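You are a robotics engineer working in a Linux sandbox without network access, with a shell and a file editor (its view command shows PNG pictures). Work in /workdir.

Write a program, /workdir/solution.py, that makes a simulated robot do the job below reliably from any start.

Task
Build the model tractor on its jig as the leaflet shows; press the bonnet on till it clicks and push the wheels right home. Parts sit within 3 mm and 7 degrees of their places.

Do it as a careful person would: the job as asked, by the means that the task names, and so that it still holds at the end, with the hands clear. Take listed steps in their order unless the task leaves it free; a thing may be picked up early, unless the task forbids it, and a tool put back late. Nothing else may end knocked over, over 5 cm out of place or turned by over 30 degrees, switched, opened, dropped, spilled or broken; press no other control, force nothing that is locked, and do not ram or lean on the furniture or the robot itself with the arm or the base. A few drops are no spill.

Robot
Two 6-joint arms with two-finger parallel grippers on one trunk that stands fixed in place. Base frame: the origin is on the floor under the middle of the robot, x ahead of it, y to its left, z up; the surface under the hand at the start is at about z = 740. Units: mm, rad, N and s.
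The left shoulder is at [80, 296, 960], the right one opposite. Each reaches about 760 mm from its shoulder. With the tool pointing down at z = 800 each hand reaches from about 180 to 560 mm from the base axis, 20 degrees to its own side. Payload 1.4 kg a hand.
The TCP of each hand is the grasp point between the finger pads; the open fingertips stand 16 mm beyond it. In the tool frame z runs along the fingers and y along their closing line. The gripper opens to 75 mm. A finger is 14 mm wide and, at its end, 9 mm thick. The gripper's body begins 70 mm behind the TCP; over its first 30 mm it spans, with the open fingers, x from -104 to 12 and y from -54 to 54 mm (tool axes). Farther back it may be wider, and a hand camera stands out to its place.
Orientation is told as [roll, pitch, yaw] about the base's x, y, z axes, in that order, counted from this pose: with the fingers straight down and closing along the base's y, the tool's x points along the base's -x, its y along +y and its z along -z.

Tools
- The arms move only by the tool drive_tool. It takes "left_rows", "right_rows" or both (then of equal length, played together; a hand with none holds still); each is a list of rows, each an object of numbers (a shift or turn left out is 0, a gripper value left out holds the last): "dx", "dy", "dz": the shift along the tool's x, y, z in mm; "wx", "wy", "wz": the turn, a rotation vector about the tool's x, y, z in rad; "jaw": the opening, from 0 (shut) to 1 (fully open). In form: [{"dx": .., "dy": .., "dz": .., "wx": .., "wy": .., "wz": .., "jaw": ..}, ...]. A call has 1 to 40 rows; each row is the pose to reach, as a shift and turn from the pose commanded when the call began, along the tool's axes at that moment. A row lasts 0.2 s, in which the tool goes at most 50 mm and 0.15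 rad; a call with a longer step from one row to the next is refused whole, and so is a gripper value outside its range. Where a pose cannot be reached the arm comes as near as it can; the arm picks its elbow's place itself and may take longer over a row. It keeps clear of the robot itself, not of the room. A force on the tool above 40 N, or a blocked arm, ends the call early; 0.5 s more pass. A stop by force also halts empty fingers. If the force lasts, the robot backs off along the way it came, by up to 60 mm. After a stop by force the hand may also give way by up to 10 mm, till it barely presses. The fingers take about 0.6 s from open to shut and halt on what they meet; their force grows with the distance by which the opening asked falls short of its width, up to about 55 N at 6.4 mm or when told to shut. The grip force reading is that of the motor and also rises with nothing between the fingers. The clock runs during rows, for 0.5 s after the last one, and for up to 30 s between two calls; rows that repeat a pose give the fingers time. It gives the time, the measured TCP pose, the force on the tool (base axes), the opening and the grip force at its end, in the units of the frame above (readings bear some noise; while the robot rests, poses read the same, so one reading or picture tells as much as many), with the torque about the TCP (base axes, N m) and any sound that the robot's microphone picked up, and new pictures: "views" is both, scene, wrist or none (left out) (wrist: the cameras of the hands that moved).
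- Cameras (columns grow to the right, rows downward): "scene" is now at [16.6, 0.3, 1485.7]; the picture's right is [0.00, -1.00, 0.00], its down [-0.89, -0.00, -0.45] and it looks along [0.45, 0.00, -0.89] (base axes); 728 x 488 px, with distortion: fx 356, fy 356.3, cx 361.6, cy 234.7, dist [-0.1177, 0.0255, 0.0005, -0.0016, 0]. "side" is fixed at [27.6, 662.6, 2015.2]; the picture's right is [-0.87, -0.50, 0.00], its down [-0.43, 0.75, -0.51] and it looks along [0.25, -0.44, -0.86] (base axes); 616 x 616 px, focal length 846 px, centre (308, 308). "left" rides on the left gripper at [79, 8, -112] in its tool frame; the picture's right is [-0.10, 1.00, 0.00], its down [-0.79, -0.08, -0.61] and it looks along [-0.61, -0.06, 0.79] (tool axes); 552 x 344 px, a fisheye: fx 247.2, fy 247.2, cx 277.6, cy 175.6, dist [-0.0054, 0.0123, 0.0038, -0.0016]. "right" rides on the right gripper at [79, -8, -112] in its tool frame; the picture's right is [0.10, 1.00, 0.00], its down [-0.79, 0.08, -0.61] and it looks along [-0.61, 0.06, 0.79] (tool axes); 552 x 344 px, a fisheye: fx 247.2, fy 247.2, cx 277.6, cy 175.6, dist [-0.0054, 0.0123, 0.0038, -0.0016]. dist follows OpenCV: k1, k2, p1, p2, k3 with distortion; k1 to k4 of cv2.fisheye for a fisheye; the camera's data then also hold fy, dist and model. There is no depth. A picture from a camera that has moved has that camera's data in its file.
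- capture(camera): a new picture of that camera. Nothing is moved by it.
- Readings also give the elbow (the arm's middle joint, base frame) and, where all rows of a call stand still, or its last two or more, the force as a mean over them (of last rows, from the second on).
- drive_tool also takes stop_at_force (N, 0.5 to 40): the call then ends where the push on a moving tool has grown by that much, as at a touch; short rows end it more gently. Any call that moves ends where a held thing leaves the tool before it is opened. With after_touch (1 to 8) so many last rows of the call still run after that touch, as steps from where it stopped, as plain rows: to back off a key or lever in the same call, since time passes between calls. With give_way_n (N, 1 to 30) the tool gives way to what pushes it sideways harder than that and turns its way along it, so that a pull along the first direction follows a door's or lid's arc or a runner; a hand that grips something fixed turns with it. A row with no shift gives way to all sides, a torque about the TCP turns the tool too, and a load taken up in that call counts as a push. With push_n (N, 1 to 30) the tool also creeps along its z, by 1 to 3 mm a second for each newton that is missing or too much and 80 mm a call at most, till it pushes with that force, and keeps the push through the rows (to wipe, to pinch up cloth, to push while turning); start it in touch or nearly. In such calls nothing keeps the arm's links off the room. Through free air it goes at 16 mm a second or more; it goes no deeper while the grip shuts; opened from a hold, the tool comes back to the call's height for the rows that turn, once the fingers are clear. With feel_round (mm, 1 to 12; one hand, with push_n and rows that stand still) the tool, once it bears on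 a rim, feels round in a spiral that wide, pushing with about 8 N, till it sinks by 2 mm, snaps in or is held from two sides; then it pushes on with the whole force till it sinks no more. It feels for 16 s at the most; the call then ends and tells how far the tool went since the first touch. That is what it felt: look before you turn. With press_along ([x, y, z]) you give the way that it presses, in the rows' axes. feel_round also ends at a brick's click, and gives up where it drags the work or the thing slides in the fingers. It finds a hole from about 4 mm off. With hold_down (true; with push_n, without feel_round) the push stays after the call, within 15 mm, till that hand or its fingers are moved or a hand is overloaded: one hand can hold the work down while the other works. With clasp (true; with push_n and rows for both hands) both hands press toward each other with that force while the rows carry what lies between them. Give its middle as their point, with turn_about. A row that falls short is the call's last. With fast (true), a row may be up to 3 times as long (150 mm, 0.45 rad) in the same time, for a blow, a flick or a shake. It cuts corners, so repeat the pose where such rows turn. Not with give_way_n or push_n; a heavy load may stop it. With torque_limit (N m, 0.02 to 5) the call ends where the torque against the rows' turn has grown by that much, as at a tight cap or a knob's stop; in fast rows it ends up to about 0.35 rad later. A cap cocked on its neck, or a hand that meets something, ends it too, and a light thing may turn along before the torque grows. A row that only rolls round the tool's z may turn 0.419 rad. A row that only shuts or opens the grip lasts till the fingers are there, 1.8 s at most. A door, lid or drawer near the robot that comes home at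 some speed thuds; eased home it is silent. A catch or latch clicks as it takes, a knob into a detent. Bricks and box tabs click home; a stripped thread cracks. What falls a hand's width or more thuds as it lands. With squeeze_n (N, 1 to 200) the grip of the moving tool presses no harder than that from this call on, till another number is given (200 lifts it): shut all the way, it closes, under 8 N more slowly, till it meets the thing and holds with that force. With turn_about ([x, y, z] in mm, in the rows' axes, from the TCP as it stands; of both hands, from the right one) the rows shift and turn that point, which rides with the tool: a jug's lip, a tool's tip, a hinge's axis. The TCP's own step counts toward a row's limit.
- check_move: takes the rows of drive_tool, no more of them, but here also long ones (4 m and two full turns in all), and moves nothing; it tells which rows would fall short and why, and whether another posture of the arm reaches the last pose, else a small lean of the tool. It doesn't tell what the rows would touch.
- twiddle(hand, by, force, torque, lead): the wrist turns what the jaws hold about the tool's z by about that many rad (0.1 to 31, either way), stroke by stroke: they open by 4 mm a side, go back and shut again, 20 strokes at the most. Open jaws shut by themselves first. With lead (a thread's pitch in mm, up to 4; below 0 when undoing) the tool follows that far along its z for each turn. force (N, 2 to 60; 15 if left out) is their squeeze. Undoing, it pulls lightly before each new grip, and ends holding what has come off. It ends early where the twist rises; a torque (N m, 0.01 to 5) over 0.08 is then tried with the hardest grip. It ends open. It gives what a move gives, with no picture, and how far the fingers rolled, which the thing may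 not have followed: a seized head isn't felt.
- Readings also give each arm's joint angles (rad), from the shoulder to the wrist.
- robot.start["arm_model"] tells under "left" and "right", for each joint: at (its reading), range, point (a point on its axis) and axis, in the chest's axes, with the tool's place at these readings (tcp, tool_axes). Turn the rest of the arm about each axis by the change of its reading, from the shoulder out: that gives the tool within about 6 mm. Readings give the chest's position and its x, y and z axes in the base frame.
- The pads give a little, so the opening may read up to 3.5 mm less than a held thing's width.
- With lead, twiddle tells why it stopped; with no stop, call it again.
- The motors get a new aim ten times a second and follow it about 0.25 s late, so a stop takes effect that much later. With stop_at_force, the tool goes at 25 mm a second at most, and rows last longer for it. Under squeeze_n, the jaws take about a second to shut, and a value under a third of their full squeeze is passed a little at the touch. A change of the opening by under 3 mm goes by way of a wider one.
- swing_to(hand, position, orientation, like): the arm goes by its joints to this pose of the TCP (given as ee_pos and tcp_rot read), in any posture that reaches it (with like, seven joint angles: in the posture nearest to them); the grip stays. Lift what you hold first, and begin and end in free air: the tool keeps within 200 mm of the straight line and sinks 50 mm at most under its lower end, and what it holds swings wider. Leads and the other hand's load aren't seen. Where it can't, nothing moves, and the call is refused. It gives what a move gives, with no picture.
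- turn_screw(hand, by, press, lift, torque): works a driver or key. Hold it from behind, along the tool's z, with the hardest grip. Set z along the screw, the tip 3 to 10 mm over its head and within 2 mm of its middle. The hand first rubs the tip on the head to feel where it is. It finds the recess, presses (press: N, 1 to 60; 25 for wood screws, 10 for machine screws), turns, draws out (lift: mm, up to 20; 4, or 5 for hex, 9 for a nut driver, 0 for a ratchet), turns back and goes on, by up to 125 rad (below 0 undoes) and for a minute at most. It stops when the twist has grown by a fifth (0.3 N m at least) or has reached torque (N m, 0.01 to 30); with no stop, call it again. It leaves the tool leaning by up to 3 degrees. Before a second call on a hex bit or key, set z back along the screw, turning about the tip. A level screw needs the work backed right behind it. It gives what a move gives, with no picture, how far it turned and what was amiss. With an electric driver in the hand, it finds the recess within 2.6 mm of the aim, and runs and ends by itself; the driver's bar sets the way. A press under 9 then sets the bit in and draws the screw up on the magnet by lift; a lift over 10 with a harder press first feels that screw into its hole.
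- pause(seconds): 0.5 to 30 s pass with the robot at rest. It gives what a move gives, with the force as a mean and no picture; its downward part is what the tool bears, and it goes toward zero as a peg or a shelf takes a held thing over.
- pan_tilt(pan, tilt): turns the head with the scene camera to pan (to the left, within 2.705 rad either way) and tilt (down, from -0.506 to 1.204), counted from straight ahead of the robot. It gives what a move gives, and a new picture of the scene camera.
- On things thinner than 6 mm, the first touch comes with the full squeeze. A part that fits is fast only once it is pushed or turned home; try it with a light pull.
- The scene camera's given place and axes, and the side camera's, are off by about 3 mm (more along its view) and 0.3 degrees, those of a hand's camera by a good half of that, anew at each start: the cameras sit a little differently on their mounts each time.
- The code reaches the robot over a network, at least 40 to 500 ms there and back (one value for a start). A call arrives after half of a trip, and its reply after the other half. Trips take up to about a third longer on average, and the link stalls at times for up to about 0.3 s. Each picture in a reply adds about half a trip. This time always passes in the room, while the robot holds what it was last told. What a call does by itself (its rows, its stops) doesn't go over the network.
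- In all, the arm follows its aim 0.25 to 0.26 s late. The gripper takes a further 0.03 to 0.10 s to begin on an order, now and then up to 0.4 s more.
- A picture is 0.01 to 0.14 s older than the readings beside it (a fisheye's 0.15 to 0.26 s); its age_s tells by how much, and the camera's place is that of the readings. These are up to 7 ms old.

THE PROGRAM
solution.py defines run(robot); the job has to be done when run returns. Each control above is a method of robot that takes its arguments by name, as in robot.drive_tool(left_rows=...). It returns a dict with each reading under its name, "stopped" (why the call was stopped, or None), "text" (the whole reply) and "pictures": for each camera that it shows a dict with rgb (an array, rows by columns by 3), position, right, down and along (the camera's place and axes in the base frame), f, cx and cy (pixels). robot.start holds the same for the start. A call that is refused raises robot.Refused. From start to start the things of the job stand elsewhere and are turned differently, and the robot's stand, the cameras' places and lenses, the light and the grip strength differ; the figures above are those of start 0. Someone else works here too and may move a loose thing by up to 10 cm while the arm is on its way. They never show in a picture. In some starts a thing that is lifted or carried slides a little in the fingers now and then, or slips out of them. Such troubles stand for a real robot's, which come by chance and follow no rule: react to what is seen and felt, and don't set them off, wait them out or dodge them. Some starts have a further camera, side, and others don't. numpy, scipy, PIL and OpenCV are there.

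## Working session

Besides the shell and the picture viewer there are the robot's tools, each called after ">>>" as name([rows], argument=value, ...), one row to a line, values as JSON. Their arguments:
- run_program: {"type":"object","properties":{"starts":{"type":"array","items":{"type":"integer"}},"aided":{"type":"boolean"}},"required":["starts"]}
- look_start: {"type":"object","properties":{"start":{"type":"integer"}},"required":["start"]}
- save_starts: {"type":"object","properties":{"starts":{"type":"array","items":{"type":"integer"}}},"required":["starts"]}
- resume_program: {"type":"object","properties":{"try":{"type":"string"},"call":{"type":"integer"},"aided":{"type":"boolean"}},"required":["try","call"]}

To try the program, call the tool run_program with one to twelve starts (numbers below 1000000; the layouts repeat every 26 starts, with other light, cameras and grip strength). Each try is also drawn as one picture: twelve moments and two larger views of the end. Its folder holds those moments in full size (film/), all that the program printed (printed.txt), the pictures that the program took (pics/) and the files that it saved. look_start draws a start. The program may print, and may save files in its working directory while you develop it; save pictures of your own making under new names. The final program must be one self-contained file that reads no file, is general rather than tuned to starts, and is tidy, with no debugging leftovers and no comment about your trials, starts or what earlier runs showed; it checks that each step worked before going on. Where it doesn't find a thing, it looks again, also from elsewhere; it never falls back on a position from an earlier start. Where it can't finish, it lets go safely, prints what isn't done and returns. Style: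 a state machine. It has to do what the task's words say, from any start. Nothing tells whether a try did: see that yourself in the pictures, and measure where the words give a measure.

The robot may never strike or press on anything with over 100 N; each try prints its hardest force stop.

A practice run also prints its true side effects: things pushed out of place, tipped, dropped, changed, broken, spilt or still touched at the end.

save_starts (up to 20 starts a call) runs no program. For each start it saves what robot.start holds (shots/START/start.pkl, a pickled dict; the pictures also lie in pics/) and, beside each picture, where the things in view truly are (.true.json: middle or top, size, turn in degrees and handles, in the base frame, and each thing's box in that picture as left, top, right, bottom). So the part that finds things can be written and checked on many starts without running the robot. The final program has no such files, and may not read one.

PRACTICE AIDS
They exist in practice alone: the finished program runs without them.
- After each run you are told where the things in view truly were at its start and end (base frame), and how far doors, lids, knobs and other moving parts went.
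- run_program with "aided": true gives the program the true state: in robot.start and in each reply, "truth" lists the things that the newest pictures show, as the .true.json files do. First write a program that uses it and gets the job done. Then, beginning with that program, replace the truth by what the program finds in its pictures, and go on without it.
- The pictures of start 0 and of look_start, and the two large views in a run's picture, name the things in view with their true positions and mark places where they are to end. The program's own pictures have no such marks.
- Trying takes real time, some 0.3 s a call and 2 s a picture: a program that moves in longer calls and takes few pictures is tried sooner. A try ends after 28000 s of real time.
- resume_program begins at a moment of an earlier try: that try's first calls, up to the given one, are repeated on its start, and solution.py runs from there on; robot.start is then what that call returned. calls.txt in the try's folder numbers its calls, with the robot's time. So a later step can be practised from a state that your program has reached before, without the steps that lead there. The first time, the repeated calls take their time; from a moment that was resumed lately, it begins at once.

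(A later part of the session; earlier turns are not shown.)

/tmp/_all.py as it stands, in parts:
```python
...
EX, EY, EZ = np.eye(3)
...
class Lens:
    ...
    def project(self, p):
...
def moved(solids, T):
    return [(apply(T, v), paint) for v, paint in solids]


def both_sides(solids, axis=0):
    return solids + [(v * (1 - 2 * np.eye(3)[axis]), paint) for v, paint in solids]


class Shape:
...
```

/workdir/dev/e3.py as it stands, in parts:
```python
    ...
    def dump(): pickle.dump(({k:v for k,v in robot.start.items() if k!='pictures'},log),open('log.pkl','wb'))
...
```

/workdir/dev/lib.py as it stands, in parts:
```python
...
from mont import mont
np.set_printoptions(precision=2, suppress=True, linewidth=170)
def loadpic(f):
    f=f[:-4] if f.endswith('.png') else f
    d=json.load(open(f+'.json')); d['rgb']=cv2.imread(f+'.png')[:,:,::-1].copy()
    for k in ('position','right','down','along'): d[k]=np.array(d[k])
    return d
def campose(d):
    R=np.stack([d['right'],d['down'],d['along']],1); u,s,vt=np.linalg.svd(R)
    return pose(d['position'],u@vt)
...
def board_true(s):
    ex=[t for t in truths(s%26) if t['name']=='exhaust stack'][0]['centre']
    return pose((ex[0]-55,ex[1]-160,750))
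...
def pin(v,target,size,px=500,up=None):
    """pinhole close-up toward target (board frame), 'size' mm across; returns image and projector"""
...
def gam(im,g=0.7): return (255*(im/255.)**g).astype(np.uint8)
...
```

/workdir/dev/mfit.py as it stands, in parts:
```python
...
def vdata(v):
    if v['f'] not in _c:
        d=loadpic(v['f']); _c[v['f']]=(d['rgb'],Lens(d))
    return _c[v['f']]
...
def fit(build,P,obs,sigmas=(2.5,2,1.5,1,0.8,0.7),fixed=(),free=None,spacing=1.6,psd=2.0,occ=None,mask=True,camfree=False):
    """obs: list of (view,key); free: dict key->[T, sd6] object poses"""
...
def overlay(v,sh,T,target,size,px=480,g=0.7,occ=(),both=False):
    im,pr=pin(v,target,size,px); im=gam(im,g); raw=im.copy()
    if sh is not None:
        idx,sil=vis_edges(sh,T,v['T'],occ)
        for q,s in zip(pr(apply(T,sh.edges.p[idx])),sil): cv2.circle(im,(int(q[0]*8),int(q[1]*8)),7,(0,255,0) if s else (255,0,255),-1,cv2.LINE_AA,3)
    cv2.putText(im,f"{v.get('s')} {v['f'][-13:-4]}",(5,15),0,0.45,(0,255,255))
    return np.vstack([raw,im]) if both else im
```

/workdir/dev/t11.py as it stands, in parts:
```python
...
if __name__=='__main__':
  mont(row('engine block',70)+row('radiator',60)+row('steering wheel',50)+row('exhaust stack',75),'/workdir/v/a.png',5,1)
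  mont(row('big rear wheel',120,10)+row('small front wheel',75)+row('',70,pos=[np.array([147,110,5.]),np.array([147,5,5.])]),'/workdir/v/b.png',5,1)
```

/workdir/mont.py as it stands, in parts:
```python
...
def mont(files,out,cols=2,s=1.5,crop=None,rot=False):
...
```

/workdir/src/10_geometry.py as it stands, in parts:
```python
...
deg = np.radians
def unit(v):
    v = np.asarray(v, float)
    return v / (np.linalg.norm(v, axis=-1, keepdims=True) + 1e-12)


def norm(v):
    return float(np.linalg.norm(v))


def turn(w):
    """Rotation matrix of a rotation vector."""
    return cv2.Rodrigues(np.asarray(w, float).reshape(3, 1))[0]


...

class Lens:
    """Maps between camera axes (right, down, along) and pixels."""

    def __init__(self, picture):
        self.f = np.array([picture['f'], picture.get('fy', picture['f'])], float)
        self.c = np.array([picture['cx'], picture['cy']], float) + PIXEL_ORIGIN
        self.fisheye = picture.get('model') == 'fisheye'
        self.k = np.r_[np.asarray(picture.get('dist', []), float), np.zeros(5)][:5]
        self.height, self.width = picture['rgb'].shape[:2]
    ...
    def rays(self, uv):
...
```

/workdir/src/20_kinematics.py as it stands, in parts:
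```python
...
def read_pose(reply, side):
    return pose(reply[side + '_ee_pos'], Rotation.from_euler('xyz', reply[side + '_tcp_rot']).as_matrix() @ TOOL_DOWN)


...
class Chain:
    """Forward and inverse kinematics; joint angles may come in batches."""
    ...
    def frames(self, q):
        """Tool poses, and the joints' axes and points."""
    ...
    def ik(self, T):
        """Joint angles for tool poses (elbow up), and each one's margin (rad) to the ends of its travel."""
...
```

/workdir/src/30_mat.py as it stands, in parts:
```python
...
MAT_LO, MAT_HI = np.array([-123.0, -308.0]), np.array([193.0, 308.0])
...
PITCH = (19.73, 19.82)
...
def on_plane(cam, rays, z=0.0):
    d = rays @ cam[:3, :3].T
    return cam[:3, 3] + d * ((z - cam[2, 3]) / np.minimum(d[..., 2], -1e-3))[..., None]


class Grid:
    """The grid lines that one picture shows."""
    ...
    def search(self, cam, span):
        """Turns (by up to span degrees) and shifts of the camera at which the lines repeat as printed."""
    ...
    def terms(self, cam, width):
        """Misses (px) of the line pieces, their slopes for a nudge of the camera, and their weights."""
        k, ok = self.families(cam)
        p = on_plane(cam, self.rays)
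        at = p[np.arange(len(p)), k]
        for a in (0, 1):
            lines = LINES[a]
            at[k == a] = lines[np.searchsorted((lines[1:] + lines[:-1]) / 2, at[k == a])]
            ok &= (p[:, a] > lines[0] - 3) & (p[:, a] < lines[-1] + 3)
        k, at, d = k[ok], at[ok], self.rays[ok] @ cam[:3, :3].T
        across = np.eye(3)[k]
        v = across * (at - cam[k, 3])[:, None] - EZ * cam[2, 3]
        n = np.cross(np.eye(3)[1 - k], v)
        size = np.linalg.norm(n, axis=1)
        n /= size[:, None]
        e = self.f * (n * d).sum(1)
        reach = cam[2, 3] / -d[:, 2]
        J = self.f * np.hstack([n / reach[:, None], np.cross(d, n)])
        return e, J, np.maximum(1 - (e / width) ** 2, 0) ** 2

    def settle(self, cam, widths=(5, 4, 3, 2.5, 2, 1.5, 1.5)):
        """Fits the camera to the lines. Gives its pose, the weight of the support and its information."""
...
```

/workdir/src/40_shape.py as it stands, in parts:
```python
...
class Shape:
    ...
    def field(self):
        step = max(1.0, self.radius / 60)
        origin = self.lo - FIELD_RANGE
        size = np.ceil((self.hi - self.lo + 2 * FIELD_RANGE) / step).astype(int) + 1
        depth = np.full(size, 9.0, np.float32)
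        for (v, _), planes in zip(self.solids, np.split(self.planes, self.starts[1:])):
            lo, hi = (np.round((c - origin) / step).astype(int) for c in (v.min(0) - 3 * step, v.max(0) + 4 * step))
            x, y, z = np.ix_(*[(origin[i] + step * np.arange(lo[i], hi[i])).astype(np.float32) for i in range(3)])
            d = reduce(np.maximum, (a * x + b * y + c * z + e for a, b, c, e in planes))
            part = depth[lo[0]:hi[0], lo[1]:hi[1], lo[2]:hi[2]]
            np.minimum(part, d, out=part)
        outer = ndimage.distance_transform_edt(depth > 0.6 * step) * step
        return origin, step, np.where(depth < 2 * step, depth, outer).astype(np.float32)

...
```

>>> run_program(starts=[2,0], aided=true)

```text
start 2: the program ran to its end; ended at 422 s after 92 calls; force stops 0; side effects: none; picture: runs/008_start2/film.png
truly, at the start (base frame, mm): engine block middle [414.0, 368.0, 755.0], turned 98.0 degrees; radiator middle [262.0, 236.0, 760.0], turned -45.0 degrees; exhaust stack middle [475.0, 160.0, 776.0], turned -90.0 degrees; steering wheel middle [435.0, 293.0, 756.0], turned 88.0 degrees; tractor seat middle [604.0, 73.0, 769.0], turned 125.0 degrees; mudguard middle [466.0, 116.0, 759.0], turned 3.0 degrees; big rear wheel middle [340.0, -190.0, 791.0], turned -90.0 degrees; small front wheel middle [555.0, -135.0, 774.0], turned -90.0 degrees; mudguard middle [484.0, -221.0, 759.0], turned -98.0 degrees; big rear wheel middle [440.0, -250.0, 791.0], turned -90.0 degrees; small front wheel middle [555.0, -230.0, 774.0], turned -90.0 degrees; bonnet middle [405.0, 206.0, 766.0], turned -90.0 degrees; tractor chassis middle [420.0, 0.0, 816.0], turned -90.0 degrees; tractor kit board middle [455.0, 0.0, 769.0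], turned -90.0 degrees
truly, at the end (base frame, mm): engine block middle [414.0, 368.0, 755.0], turned 98.0 degrees; radiator middle [262.0, 236.0, 760.0], turned -45.0 degrees; exhaust stack middle [475.0, 160.0, 776.0], turned -90.0 degrees; steering wheel middle [435.0, 293.0, 756.0], turned 88.0 degrees; tractor seat middle [604.0, 73.0, 769.0], turned 125.0 degrees; mudguard middle [466.0, 116.0, 759.0], turned 3.0 degrees; big rear wheel middle [340.0, -190.0, 791.0], turned -90.0 degrees; small front wheel middle [555.0, -135.0, 774.0], turned -90.0 degrees; mudguard middle [484.0, -221.0, 759.0], turned -98.0 degrees; big rear wheel middle [440.0, -250.0, 791.0], turned -90.0 degrees; small front wheel middle [555.0, -230.0, 774.0], turned -90.0 degrees; bonnet middle [405.0, 206.0, 766.0], turned -90.0 degrees; tractor chassis middle [420.0, 0.0, 816.0], turned -90.0 degrees; tractor kit board middle [455.0, 0.0, 769.0], turned -90.0 degrees; tractor leaflet middle [745.0, 0.0, 873.0], turned -90.0 degrees

start 0: the program ran to its end; ended at 84 s after 44 calls; force stops 1, the hardest at 41 N; side effects: none; picture: runs/008_start0/film.png
truly, at the start (base frame, mm): engine block middle [315.0, 376.0, 761.0], turned 39.0 degrees; radiator middle [581.0, 125.0, 770.0], turned 112.0 degrees; exhaust stack middle [475.0, 210.0, 776.0], turned -90.0 degrees; steering wheel middle [506.0, 369.0, 747.0], turned -12.0 degrees; tractor seat middle [282.0, 250.0, 759.0], turned 35.0 degrees; mudguard middle [570.0, 284.0, 759.0], turned -148.0 degrees; big rear wheel middle [340.0, -140.0, 791.0], turned -90.0 degrees; small front wheel middle [555.0, -85.0, 774.0], turned -90.0 degrees; mudguard middle [570.0, 193.0, 759.0], turned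 -140.0 degrees; big rear wheel middle [440.0, -200.0, 791.0], turned -90.0 degrees; small front wheel middle [555.0, -180.0, 774.0], turned -90.0 degrees; bonnet middle [384.0, 347.0, 766.0], turned 93.0 degrees; tractor chassis middle [420.0, 50.0, 816.0], turned -90.0 degrees; tractor kit board middle [455.0, 50.0, 769.0], turned -90.0 degrees
truly, at the end (base frame, mm): engine block middle [315.0, 376.0, 761.0], turned 39.0 degrees; radiator middle [581.0, 125.0, 770.0], turned 112.0 degrees; exhaust stack middle [475.0, 210.0, 776.0], turned -90.0 degrees; steering wheel middle [505.0, 370.0, 747.0], turned -13.0 degrees; tractor seat middle [282.0, 250.0, 759.0], turned 35.0 degrees; mudguard middle [570.0, 284.0, 759.0], turned -148.0 degrees; big rear wheel middle [340.0, -140.0, 792.0], turned -90.0 degrees; small front wheel middle [555.0, -85.0, 774.0], turned -90.0 degrees; mudguard middle [571.0, 193.0, 759.0], turned -140.0 degrees; big rear wheel middle [440.0, -200.0, 792.0], turned -90.0 degrees; small front wheel middle [555.0, -180.0, 774.0], turned -90.0 degrees; bonnet middle [384.0, 347.0, 766.0], turned 93.0 degrees; tractor chassis middle [421.0, 50.0, 816.0], turned -90.0 degrees; tractor kit board middle [455.0, 50.0, 769.0], turned -90.0 degrees
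39 [-61.4 111.8  37.6] [-1.9, -0.5, 2.9] [-1.17, 0.28, 2.54]
33 [-59.2 110.7  32.6] [0.4, -1.1, 3.0] [0.26, -0.04, 2.53]
27 [-59.5 110.6  28.8] [-0.4, 0.3, 3.5] [-0.09, 0.29, 3.63]
21 [-59.6 110.5  26.8] [0.1, 0.6, 8.3] [-0.54, 0.46, 8.0]
15 [-59.6 110.5  26.6] [-1.2, 1.5, 11.5] [-1.81, 1.1, 10.44]
9 [-59.4 110.9  26.3] [-3.4, 0.9, 13.9] [-2.64, 1.07, 13.68]
3 [-59.3 110.9  26.2] [-3.0, 2.0, 17.5] [-3.06, 1.31, 17.63]
-3 [-59.1 110.5  26. ] [-9.4, 3.7, 20.7] [-7.71, 3.68, 20.28]
-9 [-59.3 110.2  25.8] [-9.8, 4.0, 24.3] [-8.81, 4.54, 24.6]
-15 [-59.5 110.1  25.3] [-10.2, 5.1, 28.6] [-10.74, 5.15, 27.97]
-21 [-60.7 110.9  22.7] [-11.4, 6.1, 30.9] [-12.07, 5.68, 30.46]
-27 [-60.7 110.6  22.5] [-12.7, 6.7, 33.9] [-13.2, 6.04, 33.74]
STOP stopped in row 3 (left hand): the force on the tool passed its limit at 41 N (the readings are from after the stop); the commanded pose is now the measured one
-33 [-59.  110.7  27.4] [-1.8, 1.6, 3.1] [-13.54, 7.24, 35.62]
39 [-54.  110.2 252.6] [2.9, -2.5, 2.8] [3.06, -1.11, 2.15]
33 [-55.5 111.  245.3] [5.9, -3.7, 1.9] [5.11, -2.77, 2.93]
27 [-56.7 111.8 236.8] [6.9, -3.6, 3.2] [6.45, -3.13, 2.38]
21 [-56.9 113.3 231.3] [6.1, -3.6, 3.2] [6.51, -3.21, 2.76]
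15 [-57.7 115.1 224.9] [6.9, -3.7, 2.6] [6.58, -3.2, 2.09]
9 [-58.4 117.9 219.7] [6.6, -2.5, 2.5] [6.42, -3.1, 2.45]
3 [-56.7 116.  218. ] [5.0, -1.8, 2.5] [5.96, -2.43, 2.11]
-3 [-58.1 116.6 210.2] [6.7, -3.2, 2.0] [6.02, -3.2, 1.9]
-9 [-59.3 117.6 204.9] [6.6, -3.1, 2.6] [6.29, -3.03, 1.9]
-15 [-59.4 119.7 199.4] [6.6, -2.4, 1.0] [6.58, -3.29, 1.58]
-21 [-60.8 120.5 193. ] [6.6, -3.2, 1.7] [6.13, -2.98, 1.27]
-27 [-61.4 122.  187.5] [5.9, -3.8, 2.5] [6.2, -3.1, 1.66]
-33 [-62.9 124.2 181.9] [4.9, -3.0, 1.6] [6.01, -3.04, 1.14]
-39 [-63.9 125.5 175.8] [6.4, -3.3, 1.7] [5.96, -3.07, 1.37]
-45 [-64.2 127.3 170.5] [5.4, -3.0, 0.9] [6.01, -2.87, 1.18]
-39 [-60.7 122.9 188. ] [-0.5, 1.2, -1.9] [-1.32, 1.1, -2.98]
-27 [-59.2 120.5 200.8] [-2.2, 1.1, -2.8] [-2.05, 1.76, -2.81]
-15 [-57.5 117.  215.3] [-4.6, 2.1, -2.2] [-3.55, 2.26, -2.91]
-3 [-56.4 114.5 230.5] [-5.9, 3.6, -2.5] [-5.78, 2.69, -3.41]
9 [-55.2 112.1 243.2] [-6.4, 3.8, -3.0] [-6.17, 3.15, -3.41]
21 [-52.8 101.3 257.8] [-6.5, 3.2, -4.1] [-6.65, 3.41, -3.75]
33 [-51.9 100.7 261.1] [-7.3, 3.7, -3.7] None
45 [-52.1 100.2 261.2] [-4.8, 2.9, -2.3] None
```

```bash
cd /workdir
python3 - <<'E'
s=open('src/10_geometry.py').read()
a=s.index('def turn(w)'); b=s.index('class Lens')
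s=s[:a]+'''def size(v):
    return np.linalg.norm(v, axis=-1)


def flip(R):
    return np.swapaxes(R, -1, -2)


def turn(w):
    """Rotation matrices of rotation vectors."""
    w = np.array(w, float)
    return Rotation.from_rotvec(w.reshape(-1, 3)).as_matrix().reshape(w.shape + (3,))


def turn_of(R):
    return Rotation.from_matrix(R[..., :3, :3].reshape(-1, 3, 3)).as_rotvec().reshape(R.shape[:-2] + (3,))


def pose(p=(0, 0, 0), R=np.eye(3)):
    T = np.zeros(np.broadcast_shapes(np.shape(p)[:-1], np.shape(R)[:-2]) + (4, 4))
    T[..., :3, :3], T[..., :3, 3], T[..., 3, 3] = R, p, 1
    return T


def spin(axis, degrees, p=(0, 0, 0)):
    return pose(p, turn(unit(axis) * deg(degrees)[..., None]))


def inv(T):
    R = flip(T[..., :3, :3])
    return pose(-(R @ T[..., :3, 3:])[..., 0], R)


def apply(T, pts):
    """Points carried by a pose; by a batch of poses, all the points by each."""
    pts = np.asarray(pts, float)
    return pts @ flip(T[..., :3, :3]) + (T[..., None, :3, 3] if pts.ndim > 1 and T.ndim > 2 else T[..., :3, 3])


def nudged(T, d):
    """T shifted by d[:3] and turned by d[3:] about its own origin, both in the outer axes."""
    return pose(T[..., :3, 3] + d[..., :3], turn(d[..., 3:]) @ T[..., :3, :3])


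def shifted(T, d):
    return pose(T[..., :3, 3] + d, T[..., :3, :3])


def gap(A, B):
    """The nudge that takes A to B."""
    return np.concatenate([B[..., :3, 3] - A[..., :3, 3], turn_of(B[..., :3, :3] @ flip(A[..., :3, :3]))], -1)


def apart(A, B):
    """Distance (mm) and angle (degrees) between two poses."""
    d = gap(A, B)
    return size(d[..., :3]), np.degrees(size(d[..., 3:]))


def camera_pose(picture):
    axes = np.stack([picture[key] for key in ('right', 'down', 'along')], 1)
    return pose(picture['position'], turn(turn_of(axes)))


'''+s[b:]
s=s.replace('''def norm(v):
    return float(np.linalg.norm(v))


''','')
open('src/10_geometry.py','w').write(s)
import re
for f in ('src/20_kinematics.py','src/30_mat.py','src/40_shape.py'):
    t=open(f).read()
    t=t.replace("    size = np.linalg.norm(n, axis=1)\n        n /= size[:, None]\n","    n = unit(n)\n").replace("size = np.ceil((self.hi","count = np.ceil((self.hi").replace("np.full(size, 9.0","np.full(count, 9.0")
    t=re.sub(r'(?<![\w.])norm\(','size(',t)
    open(f,'w').write(t)
l=open('dev/lib.py').read().replace("np.set_printoptions","norm=lambda v:float(np.linalg.norm(v))\nnp.set_printoptions")
open('dev/lib.py','w').write(l)
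a=open('dev/a0.py').read(); open('dev/a0.py','w').write(a.replace('norm(','size('))
E
cat > src/25_calibration.py <<'E'
class Calibration:
    """Where a hand's camera truly is (board frame) at given joint readings; learns from located pictures."""

    JOINT_SD = np.array([0.04, 0.01, 0.005, 0.0015, 0.01, 0.01, 0.01])
    RIGID_SD = np.repeat([6.0, 0.005, 2.0, 0.004, 1.5], [3, 3, 3, 3, 2])
    BACKLASH = np.array([3.0, 1.0, 1.0, 1.5, 2.0, 3.0]) * 1e-3
    NOISE = np.diag(np.repeat([0.4, 0.0016], 3) ** 2)

    def __init__(self, chain, mount, board):
        self.chain, self.mount, self.from_base = chain, mount, inv(board)
        self.terms = np.zeros(6 * len(self.JOINT_SD) + len(self.RIGID_SD))
        self.doubt = np.eye(len(self.terms))
        self.samples, self.rest = [], np.zeros(6)

    def model(self, q, slack):
        """Camera poses, and their slopes for the joints and for the learnt terms."""
        T, axes, points = self.chain.frames(q)
        load = np.cross(axes, apply(T, (-40, 0, -110))[..., None, :] - points)[..., 2]
        for joint, end, weight in ((1, 2, 1.5), (1, 3, 1.0), (2, 3, 1.0)):
            load[..., joint] += weight * np.cross(axes[..., joint, :], points[..., end, :] - points[..., joint, :])[..., 2]
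        basis = np.stack([np.ones_like(q), load / 100, np.tanh(load / 5), slack + 0 * q, q - self.chain.at,
                          np.sin(q), np.cos(q)], -1) * self.JOINT_SD
        offsets = (basis * self.terms[:-len(self.RIGID_SD)].reshape(6, -1)).sum(-1) - self.BACKLASH * slack
        T, axes, points = self.chain.frames(q + offsets)
        R = self.from_base[:3, :3]
        cam, axes, points = self.from_base @ T @ self.mount, axes @ R.T, apply(self.from_base, points)
        eye = cam[..., None, :3, 3]
        J = flip(np.concatenate([np.cross(axes, eye - points), axes], -1))
        rigid = np.zeros(J.shape[:-1] + self.RIGID_SD.shape)
        rigid[..., :6] = np.eye(6)
        rigid[..., :3, 3:6] = flip(np.cross(np.eye(3), eye - points[..., :1, :]))
        rigid[..., :3, 6:9] = rigid[..., 3:, 9:12] = cam[..., :3, :3]
        rigid[..., :3, 12:] = flip(unit(np.diff(points[..., 1:4, :], axis=-2)))
        rigid *= self.RIGID_SD
        slopes = np.concatenate([(J[..., None] * basis[..., None, :, :]).reshape(J.shape[:-1] + (-1,)), rigid], -1)
        return nudged(cam, rigid @ self.terms[-len(self.RIGID_SD):]), J, slopes

    def camera(self, q, slack):
        """The model, put right near the posture of the last picture."""
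        cam, J, _ = self.model(q, slack)
        if self.samples:
            cam = nudged(cam, self.rest * np.exp(-8 * ((q - self.samples[-1][0]) ** 2).sum(-1, keepdims=True)))
        return cam, J

    def spread(self, q, slack):
        slopes = self.model(q, slack)[2]
        return slopes @ self.doubt @ slopes.T + self.NOISE

    def learn(self, q, slack, cam, information):
        weight = np.linalg.inv(self.NOISE + np.linalg.inv(information + 1e-6 * np.eye(6)))
        self.samples = self.samples[-119:] + [(q, slack, cam, weight)]
        qs, slacks, cams, weights = map(np.array, zip(*self.samples))
        for _ in range(3 if len(qs) < 6 else 1):
            guess, _, slopes = self.model(qs, slacks)
            miss = gap(guess, cams)
            odd = np.einsum('ni,nij,nj->n', miss, weights, miss) * (len(qs) > 12)
            pull = (weights @ slopes / np.sqrt(np.maximum(odd / 25, 1))[:, None, None]).reshape(-1, len(self.terms))
            self.doubt = np.linalg.inv(pull.T @ slopes.reshape(pull.shape) + np.eye(len(self.terms)))
            self.terms = self.terms + self.doubt @ (pull.T @ miss.ravel() - self.terms)
        self.rest = gap(self.model(q, slack)[0], cam)
E
cat >> src/30_mat.py <<'E'


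def outline_score(mask, lens, cam):
    """How well the blue of a picture keeps to the mat's outline."""
    v, u = np.mgrid[2:lens.height:4, 2:lens.width:4].reshape(2, -1)
    p = on_plane(cam, lens.rays(np.stack([u, v], 1)[mask[v, u]]))[:, :2]
    beyond = np.maximum(MAT_LO - p, p - MAT_HI).max(1)
    return -float((beyond > 2).sum())


def locate_camera(rgb, lens, guess, spread):
    """The camera's pose and its information from the grid, given a guess with its covariance; None if unsure."""
    grid = Grid(rgb, lens)
    if len(grid.rays) < 150:
        return None
    shift_sd, turn_sd = (np.sqrt(np.linalg.eigvalsh(block)[-1]) for block in (spread[:3, :3], spread[3:, 3:]))
    starts = [guess] if shift_sd < 2.5 else []
    if shift_sd > 0.9:
        starts += grid.search(guess, 1.5 * min(5, round(np.degrees(turn_sd) * 1.6 + 1)))
    if not starts:
        return None
    cam, support, H = max((grid.settle(start) for start in starts), key=lambda fit: fit[1])
    if shift_sd > 4:
        cells = [shifted(cam, (i * PITCH[0], j * PITCH[1], 0)) for i in range(-2, 3) for j in range(-2, 3)]
        fits = [grid.settle(cell, (2.5, 1.5)) for cell in cells]
        odds = [fit[1] / 20 + outline_score(grid.mask, lens, fit[0]) / 2
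                - gap(guess, fit[0]) @ np.linalg.solve(spread, gap(guess, fit[0])) / 2 for fit in fits]
        cam, support, H = grid.settle(fits[np.argmax(odds)][0], (1.5, 1.5))
    miss = gap(guess, cam)
    H = H / 4
    if support < max(100, 0.3 * len(grid.terms(cam, 1.5)[0])):
        return None
    if miss @ np.linalg.solve(spread + np.linalg.inv(H + 1e-6 * np.eye(6)), miss) > 250:
        return None
    return cam, H
E
cat > dev/loc.py <<'E'
from lib import *
def locrun(d,s,sides=('left','right'),both=False,verbose=True):
    st,log=pickle.load(open(d+'/log.pkl','rb')); B=board_true(s); out=[]
    for side in sides:
        fs=sorted(glob.glob(f'{d}/pics/*_{side}.png')); ch=Chain(st,side); p0=loadpic(fs[0]); C=inv(read_pose(st,side))@campose(p0)
        cal=Calibration(ch,C,B); rs=[x for x in log if both or x[0]==side]; fs=fs[1:]; assert len(fs)>=len(rs),(len(fs),len(rs))
        prev=ch.ik(read_pose(st,side))[0]; slack=np.zeros(6)
        for i,(f,x) in enumerate(zip(fs,rs)):
            r=x[1]; pic=loadpic(f); L=Lens(pic); q=ch.ik(read_pose(r,side))[0]; slack=np.clip(slack+(q-prev)/0.003,-1,1); prev=q
            g=cal.camera(q,slack)[0]; t=time.time(); sp=cal.spread(q,slack); res=locate_camera(pic['rgb'],L,g,sp)
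            if res: cal.learn(q,slack,*res)
            if verbose: print(side,i,'sd %.1f'%np.sqrt(sp[:3,:3].trace()),'%.2fs'%(time.time()-t),None if res is None else gap(g,res[0])*[1,1,1,57,57,57])
            out.append(dict(s=s,side=side,i=i,f=f,T=res[0] if res else g,ok=bool(res),r=r,C=C,w=x[0],q=q,slack=slack,cal=cal))
    return out
if __name__=='__main__':
    o=locrun('/workdir/runs/008_start2',2,both=True); 
    for side in ('left','right'):
        cal=[x for x in o if x['side']==side][0]['cal']; print(side,cal.terms[-14:]*cal.RIGID_SD, cal.mount[:3,3])
    pickle.dump([{k:v for k,v in x.items() if k!='cal'} for x in o],open('grip.pkl','wb'))
E
cd dev && python3 loc.py
```

```text
left 0 sd 31.0 0.47s [-8.32 -0.63 -7.44 -2.09 -3.54 -1.05]
left 1 sd 6.9 0.27s [ 2.92  0.79 -6.17  0.57  1.1  -0.06]
left 2 sd 4.3 0.11s [-0.53  2.44  2.65 -0.7  -0.4   0.35]
left 3 sd 3.2 0.11s [ 0.03 -0.48 -2.09  0.54  0.44 -0.22]
left 4 sd 3.7 0.09s [ 1.17 -1.21  2.53  0.23  0.12 -0.2 ]
left 5 sd 2.5 0.14s [-0.9  -2.44  1.58 -0.2  -0.06 -0.19]
left 6 sd 1.3 0.08s [ 0.29 -0.08  1.19 -0.29 -0.07 -0.33]
left 7 sd 1.4 0.15s [-1.67 -0.52 -1.36  0.1  -0.33 -0.11]
left 8 sd 1.9 0.12s [-0.13 -0.24  0.84 -0.08 -0.25 -0.12]
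left 9 sd 1.1 0.07s [-0.12 -0.93  0.09 -0.04 -0.17  0.03]
left 10 sd 1.4 0.08s [-0.74 -0.29 -0.04  0.11  0.17 -0.04]
left 11 sd 1.2 0.07s [ 0.6  -0.21  1.19  0.11  0.39  0.23]
left 12 sd 1.0 0.06s [ 0.01  0.17 -0.29 -0.04 -0.11 -0.1 ]
left 13 sd 1.2 0.06s [ 0.36  1.54  0.45 -0.05  0.08  0.17]
left 14 sd 1.2 0.06s [-0.38 -1.41  0.7   0.14  0.01  0.1 ]
left 15 sd 1.1 0.05s [-0.38 -0.18 -0.22  0.22  0.03  0.1 ]
left 16 sd 0.9 0.06s [ 0.59 -0.23  0.38 -0.09  0.09 -0.03]
left 17 sd 0.9 0.06s [ 0.31  0.18 -0.   -0.07 -0.08 -0.01]
left 18 sd 0.9 0.05s [ 0.05  0.25  0.79 -0.07  0.1  -0.09]
left 19 sd 1.1 0.06s [ 0.2  -0.37  0.22 -0.04  0.06 -0.  ]
left 20 sd 1.0 0.06s [-0.47  1.14 -0.19 -0.16  0.01 -0.03]
left 21 sd 1.0 0.06s [-0.29 -0.92 -0.4   0.07 -0.   -0.02]
left 22 sd 0.9 0.06s [ 0.17 -0.16 -0.61  0.08 -0.08 -0.06]
left 23 sd 0.9 0.07s [ 1.27  1.18  0.11 -0.09  0.07  0.23]
left 24 sd 0.8 0.06s [ 0.05 -0.07 -0.55  0.03 -0.03 -0.14]
left 25 sd 0.8 0.06s [ 0.03 -0.54 -0.08 -0.07 -0.1   0.08]
left 26 sd 0.9 0.06s [-0.21  0.11 -0.39  0.06  0.05  0.12]
left 27 sd 0.8 0.06s [-0.27  0.24 -0.07 -0.01  0.09 -0.05]
left 28 sd 0.9 0.06s [-1.02  0.03  0.43  0.14 -0.12  0.12]
left 29 sd 1.0 0.05s [-0.29 -0.13  0.76  0.17 -0.01  0.07]
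right 0 sd 39.0 0.29s [-3.65 -2.79 -7.74 -2.36 -0.9   2.13]
right 1 sd 14.6 0.31s [ 3.35 -0.57  4.62  0.74 -0.44  0.02]
right 2 sd 3.0 0.08s [-0.05  1.25 -2.35 -0.64  0.01 -0.21]
right 3 sd 4.1 0.09s [-1.09 -1.23 -0.31 -0.14  0.05  0.23]
right 4 sd 1.8 0.10s [-1.78 -0.17  0.42  0.11 -0.04 -0.03]
right 5 sd 1.6 0.10s [-0.35 -0.26 -0.65  0.02 -0.02 -0.02]
right 6 sd 2.1 0.10s [-0.18  0.8   0.16 -0.17 -0.15  0.03]
right 7 sd 1.8 0.08s [ 0.48  2.7  -0.01 -0.09  0.05 -0.14]
right 8 sd 1.4 0.09s [-2.31  0.48 -1.02  0.08 -0.33  0.04]
right 9 sd 1.1 0.06s [-0.18 -1.11 -0.02 -0.08 -0.05 -0.09]
right 10 sd 1.4 0.11s [ 0.37 -0.37  0.29  0.28 -0.06  0.16]
right 11 sd 1.9 0.11s [ 1.17  0.47 -0.03 -0.06  0.02  0.07]
right 12 sd 1.3 0.06s [-0.42 -0.32  0.31  0.15  0.12  0.08]
right 13 sd 1.1 0.06s [ 0.19  0.29  0.14 -0.04  0.08  0.03]
right 14 sd 1.1 0.08s [-0.3  -0.21  0.05 -0.1   0.01  0.04]
right 15 sd 1.0 0.07s [ 0.37 -0.62  0.59  0.18  0.14  0.09]
right 16 sd 0.9 0.07s [ 0.08  0.32 -0.95 -0.08 -0.11 -0.14]
right 17 sd 1.0 0.05s [ 0.61 -0.76 -0.39  0.14 -0.15 -0.16]
right 18 sd 0.9 0.06s [-0.29 -0.47 -0.48  0.04 -0.18  0.05]
right 19 sd 1.0 0.04s [ 0.18  0.19 -0.55  0.1   0.11  0.1 ]
right 20 sd 0.9 0.05s [ 0.1   0.96  0.07 -0.09  0.08  0.01]
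right 21 sd 0.8 0.07s [ 0.22  0.06 -0.23 -0.01 -0.08  0.07]
right 22 sd 0.9 0.06s [ 0.16  0.91  0.31 -0.09  0.04 -0.02]
right 23 sd 0.9 0.09s [ 0.09  0.87 -0.02 -0.06  0.06 -0.01]
right 24 sd 1.0 0.08s [-0.84 -0.39  0.26  0.02 -0.2  -0.13]
right 25 sd 1.2 0.07s [ 0.5   0.8  -0.05  0.17  0.18 -0.1 ]
right 26 sd 1.2 0.08s [ 1.27  0.05 -0.28  0.09  0.3  -0.05]
right 27 sd 0.8 0.09s [-0.94 -0.02 -0.52  0.01 -0.18 -0.  ]
right 28 sd 0.8 0.08s [ 0.7   0.47  0.24  0.07  0.02 -0.06]
right 29 sd 1.0 0.07s [-0.17 -0.33 -0.73  0.12 -0.07  0.1 ]
left [-11.69  -2.49  -2.26   0.01  -0.02   0.    -0.98  -0.32  -1.94   0.     0.     0.    -1.1   -1.08] [  78.78    8.99 -112.52]
right [ 5.94  3.47 -3.8  -0.   -0.02 -0.    0.37  2.51 -2.74  0.    0.    0.   -0.68 -0.13] [  79.39   -7.91 -112.21]
```

```bash
cd /workdir/dev && sed -i 's/np.repeat(\[6.0, 0.005, 2.0/np.repeat([6.0, 0.012, 2.0/' ../src/25_calibration.py && python3 loc.py | tail -2 && cat > g1.py <<'E'
from mfit import *
G=pickle.load(open('grip.pkl','rb'))
get=lambda side,i:[x for x in G if x['side']==side and x['i']==i][0]
dC={'left':[-1,-0.3,-1.9],'right':[0.4,2.5,-2.7]}
O=[]
for i in range(30):
    w=get('left',i)['w']; o='right' if w=='left' else 'left'; a,b=get(w,i),get(o,i)
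    tool=a['T']@inv(a['C']@pose(dC[w]))
    O.append(dict(b,T=inv(tool)@b['T'],w=w,jaw=a['r'][w+'_gripper_width'],own=dict(a,T=inv(tool)@a['T'])))
if __name__=='__main__':
    for v in O: print(v['i'],v['w'],v['jaw'],v['T'][:3,3].round())
    ims=[]
    for v in O[:20]:
        im,pr=pin(v,[-20,0,-50],230,310,up=-EZ); im=gam(im,0.5); cv2.putText(im,str(v['i']),(5,15),0,0.5,(0,255,255)); ims.append(im)
    mont(ims,'/workdir/v/a.png',5,1)
E
python3 g1.py
```

```text
left [-11.85  -2.23  -2.32   0.01  -0.03   0.    -0.97  -0.41  -1.83  -0.     0.     0.    -0.94  -0.83] [  78.78    8.99 -112.52]
right [ 5.88  3.3  -3.7  -0.   -0.02 -0.    0.38  2.42 -2.63  0.    0.    0.   -0.6   0.07] [  79.39   -7.91 -112.21]
0 right 75.0 [214.  92. -93.]
1 left 22.9 [178. -87.   3.]
2 left 75.0 [197. -29. -25.]
3 right 22.5 [-104.  219.  -14.]
4 left 75.0 [-204.   16.   62.]
5 left 22.2 [224. -88. -73.]
6 right 74.9 [-251.   -2.  -20.]
7 left 22.2 [  91. -185.  -91.]
8 left 74.7 [-229.   -1.  -78.]
9 right 22.5 [  9. 205.  65.]
10 left 74.7 [ 151. -168. -178.]
11 left 22.0 [146. 139. -10.]
12 right 75.1 [202.  42. -85.]
13 left 22.0 [138. 150. -31.]
14 left 74.9 [-217.   22.   47.]
15 right 21.5 [ 188.  138. -125.]
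16 left 74.9 [165. -59. -90.]
17 left 22.9 [182. -88.  -2.]
18 right 74.5 [185. 125. -19.]
19 left 22.9 [176. -89. -90.]
20 left 74.9 [234.  28. -65.]
21 right 22.8 [ 26. 170.  21.]
22 left 74.9 [174. -58. -72.]
23 left 21.9 [189. -66. -77.]
24 right 75.0 [-250.   29.   11.]
25 left 21.9 [ 178. -142. -192.]
26 left 74.9 [-220.  -24.  -69.]
27 right 22.7 [196.  24. -73.]
28 left 74.9 [-222.  -78.   -6.]
29 left 22.2 [-222.   30.  -85.]
```

View /workdir/v/a.png

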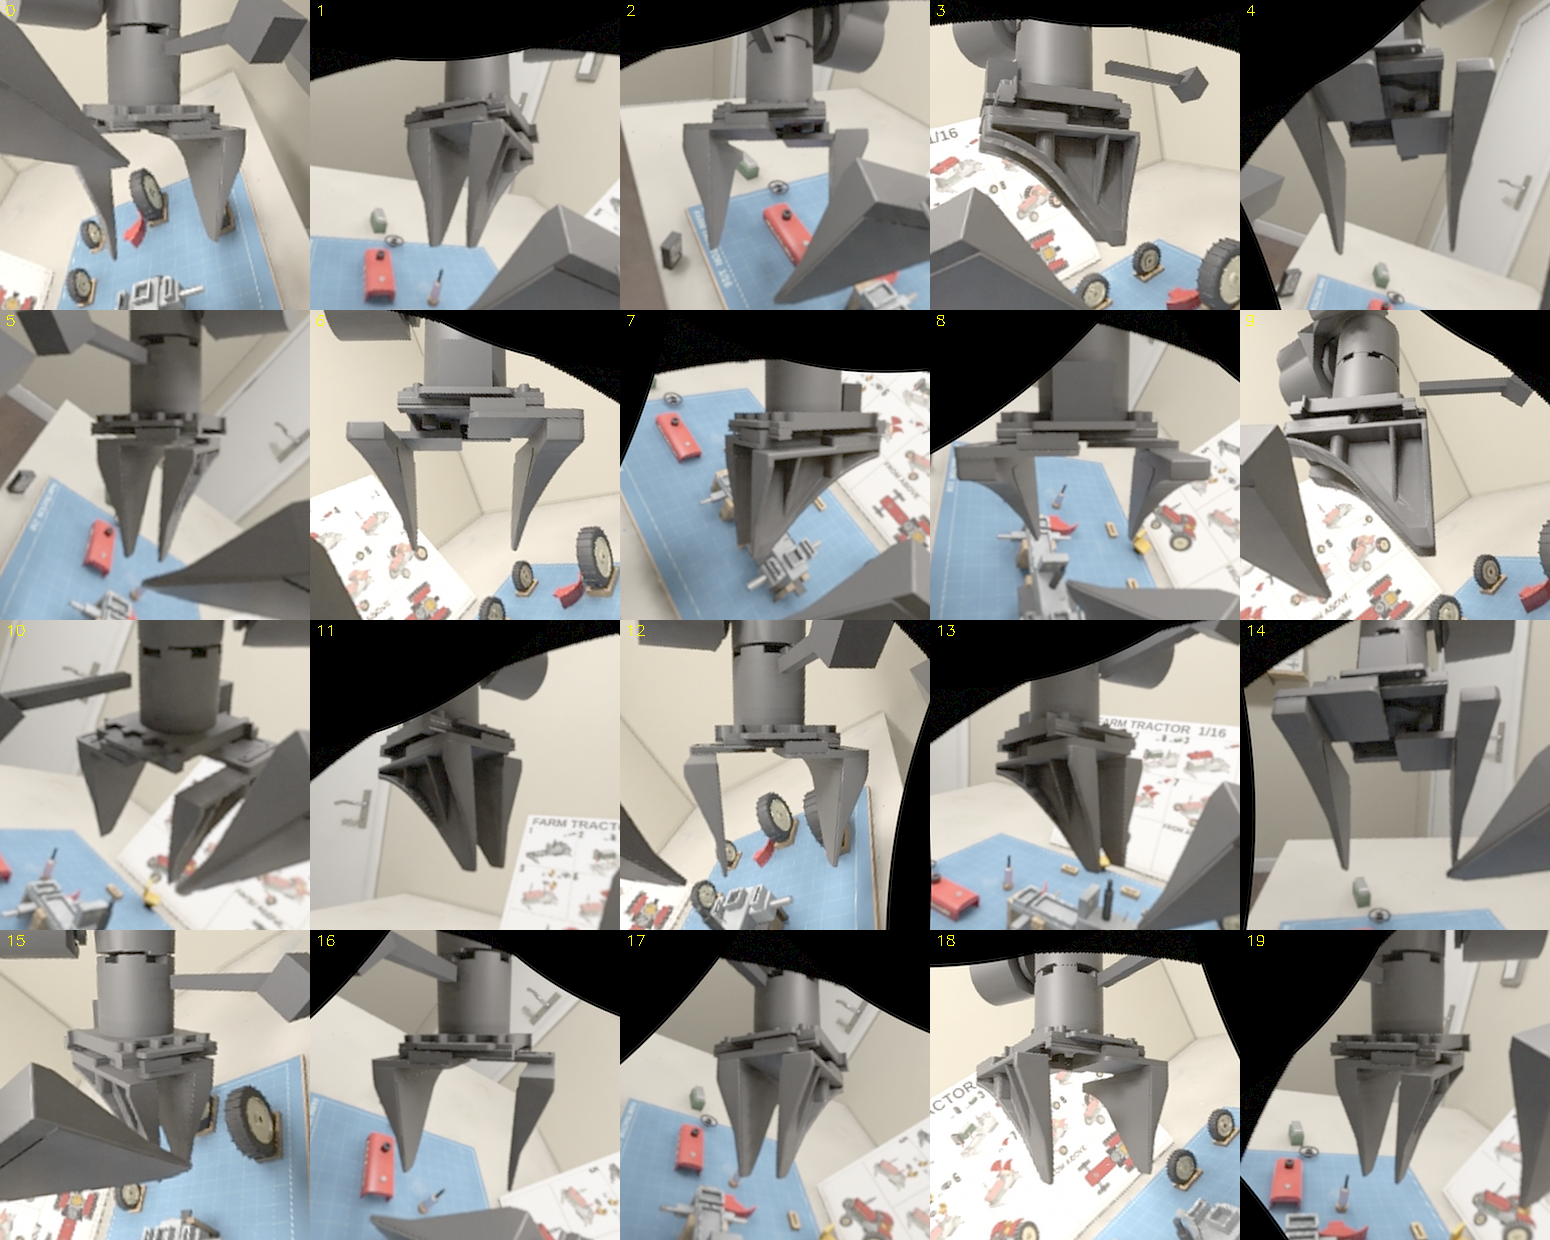

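```bash
cd /workdir/dev && cat > g2.py <<'E'
from g1 import *
def ortho(v,axis,val,r0,r1,s=3.2):
    rgb,L=vdata(v); a=np.arange(r0[0],r0[1],1/s); b=np.arange(r1[0],r1[1],1/s); A,Bz=np.meshgrid(a,b)
    P=np.stack([A,np.full_like(A,val),Bz],-1) if axis==1 else np.stack([np.full_like(A,val),A,Bz],-1)
    uv=L.project(apply(inv(v['T']),P)).astype(np.float32); im=gam(cv2.remap(rgb,uv[...,0],uv[...,1],cv2.INTER_CUBIC)[:,:,::-1].copy(),0.5)
    for x in range(-200,200,20):
        u=int((x-r0[0])*s); w=int((x-r1[0])*s)
        cv2.putText(im,str(x),(u,12),0,0.4,(255,0,0)); cv2.putText(im,str(x),(0,w),0,0.4,(255,0,0))
    for x in range(-200,200,10):
        for z in range(-200,200,10): cv2.circle(im,(int((x-r0[0])*s),int((z-r1[0])*s)),1,(0,0,255) if x%20 or z%20 else (0,255,0),-1)
    return im
mont([ortho(O[3],1,12,(-120,120),(-190,30)),ortho(O[9],1,12,(-120,120),(-190,30)),ortho(O[20],0,5,(-120,120),(-190,30)),ortho(O[21],1,12,(-120,120),(-190,30))],'/workdir/v/a.png',2,1)
E
python3 g2.py
```

```text
(no output)
```

View /workdir/v/a.png

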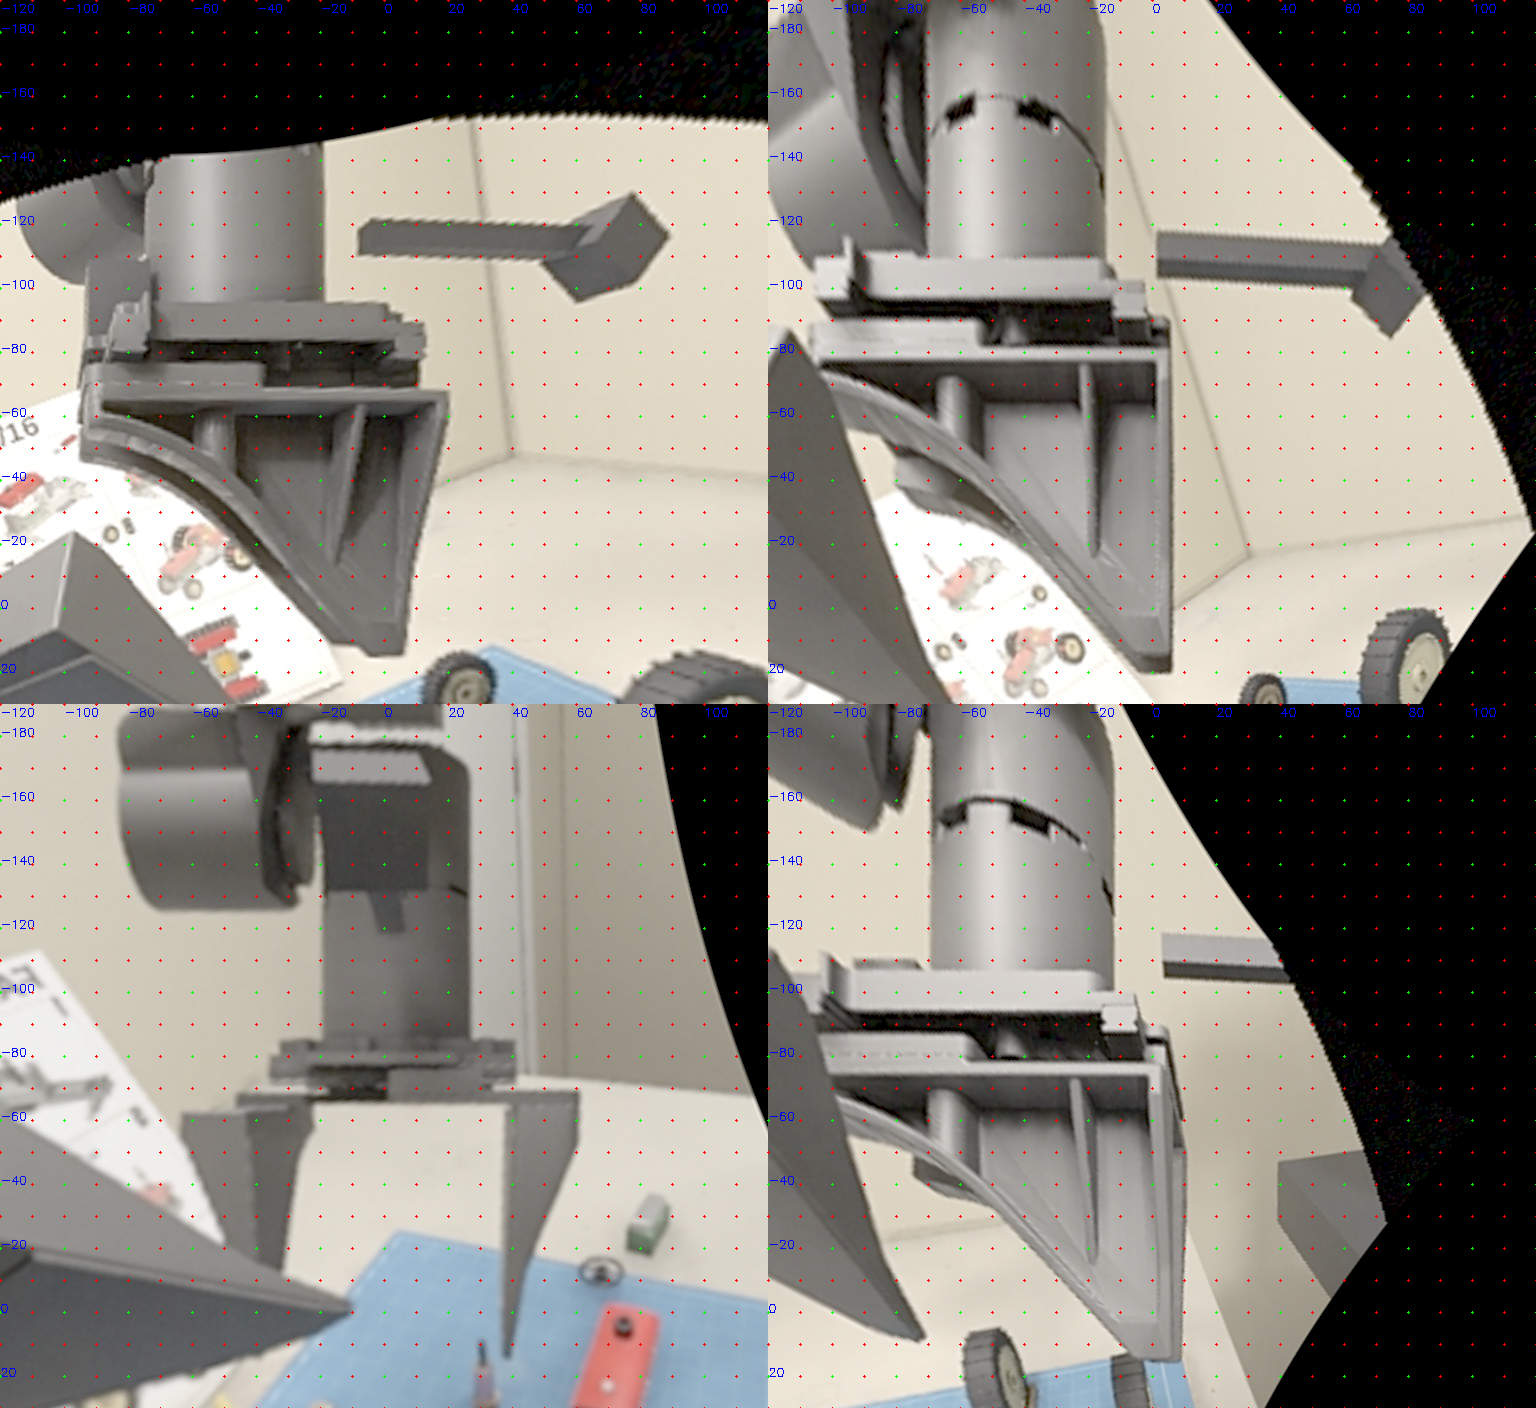

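```bash
cd /workdir/dev && sed -i 's/\bnorm(v\[/norm(v[/' mfit.py && cat > g3.py <<'E'
from g1 import *
def finger(p):
    sec=[(p.z0,p.a0,p.b0,p.t0),(0,p.a1,p.b1,p.t1),(-20,p.a2,p.b2,p.t2),(-37,p.a3,p.b3,p.t3),(p.z4,p.a4,p.b4,p.t4),(p.z5,p.a4,p.b4,p.t4)]
    ring=lambda s:[(x,y,s[0]) for x in s[1:3] for y in (0,s[3])]
    return [(np.array(ring(a)+ring(b),float),'finger') for a,b in zip(sec,sec[1:])]
P=dict(z0=15,a0=-5,b0=5,t0=2.5,a1=-18,b1=5.5,t1=5.5,a2=-37,b2=5.5,t2=9,a3=-54,b3=5.5,t3=15,z4=-55,a4=-90,b4=5.5,t4=23,z5=-65)
def build(p):
    # unit jaw handled through poses
    return finger(p)
M=np.diag([1,-1,1,1.])
def hand(p,w):
    f=moved(finger(p),pose((0,w/2+p.g,0))); return both_sides(f,1)
P['g']=0.0
if __name__=='__main__':
  for name,sel,w in (('open',lambda v:v['jaw']>50,75),('shut',lambda v:v['jaw']<50,22.4)):
    obs=[(v,v['w']) for v in O if sel(v)]+[(v['own'],v['w']) for v in O if sel(v)][:8]
    free={k:[np.eye(4),np.array([1]*3+[0.003]*3)] for k in ('left','right')}
    Q=fit(lambda p:hand(p,w),P,obs,free=free,sigmas=(2,2,1.5,1.2,1,1,0.8),spacing=2,mask=False,fixed=('a4','z5'))
    for k in free: print(k,gap(np.eye(4),free[k][0])*[1,1,1,57,57,57])
    if w==75:
        sh=Shape(hand(SimpleNamespace(**Q),w),1.5); ims=[]
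        for v,k in obs[1:4]+obs[-2:]+obs[9:10]:
            ims.append(overlay(v,sh,free[k][0],[-10,0,-20],150,500,0.5))
        mont(ims,'/workdir/v/a.png',3,1)
E
python3 g3.py
```

```text
pts 10999 w 0.38 rms 0.69 z0=13.75? a0=-7.16? b0=7.58? t0=0.37? a1=-20.05? b1=8.34? t1=2.24 a2=-34.16? b2=7.09? t2=7.84 a3=-48.43? b3=7.87? t3=15.16 z4=-56.4 b4=7.43? t4=22.84 g=1.38
left [-1.51  0.05  1.49 -0.11  0.02  0.1 ]
right [-1.09  0.02  1.3   0.11  0.15  0.02]
pts 9611 w 0.41 rms 0.65 z0=13.44 a0=-6.27? b0=5.49? t0=1.82 a1=-18.46? b1=6.04? t1=3.68 a2=-35.37? b2=5.83? t2=8.51 a3=-50.95? b3=5.81? t3=16.33 z4=-56.29? b4=6.06? t4=23.52 g=0.83
left [ 0.    0.07  1.2  -0.15  0.19 -0.07]
right [-0.    0.03  1.35  0.22 -0.08 -0.05]
```

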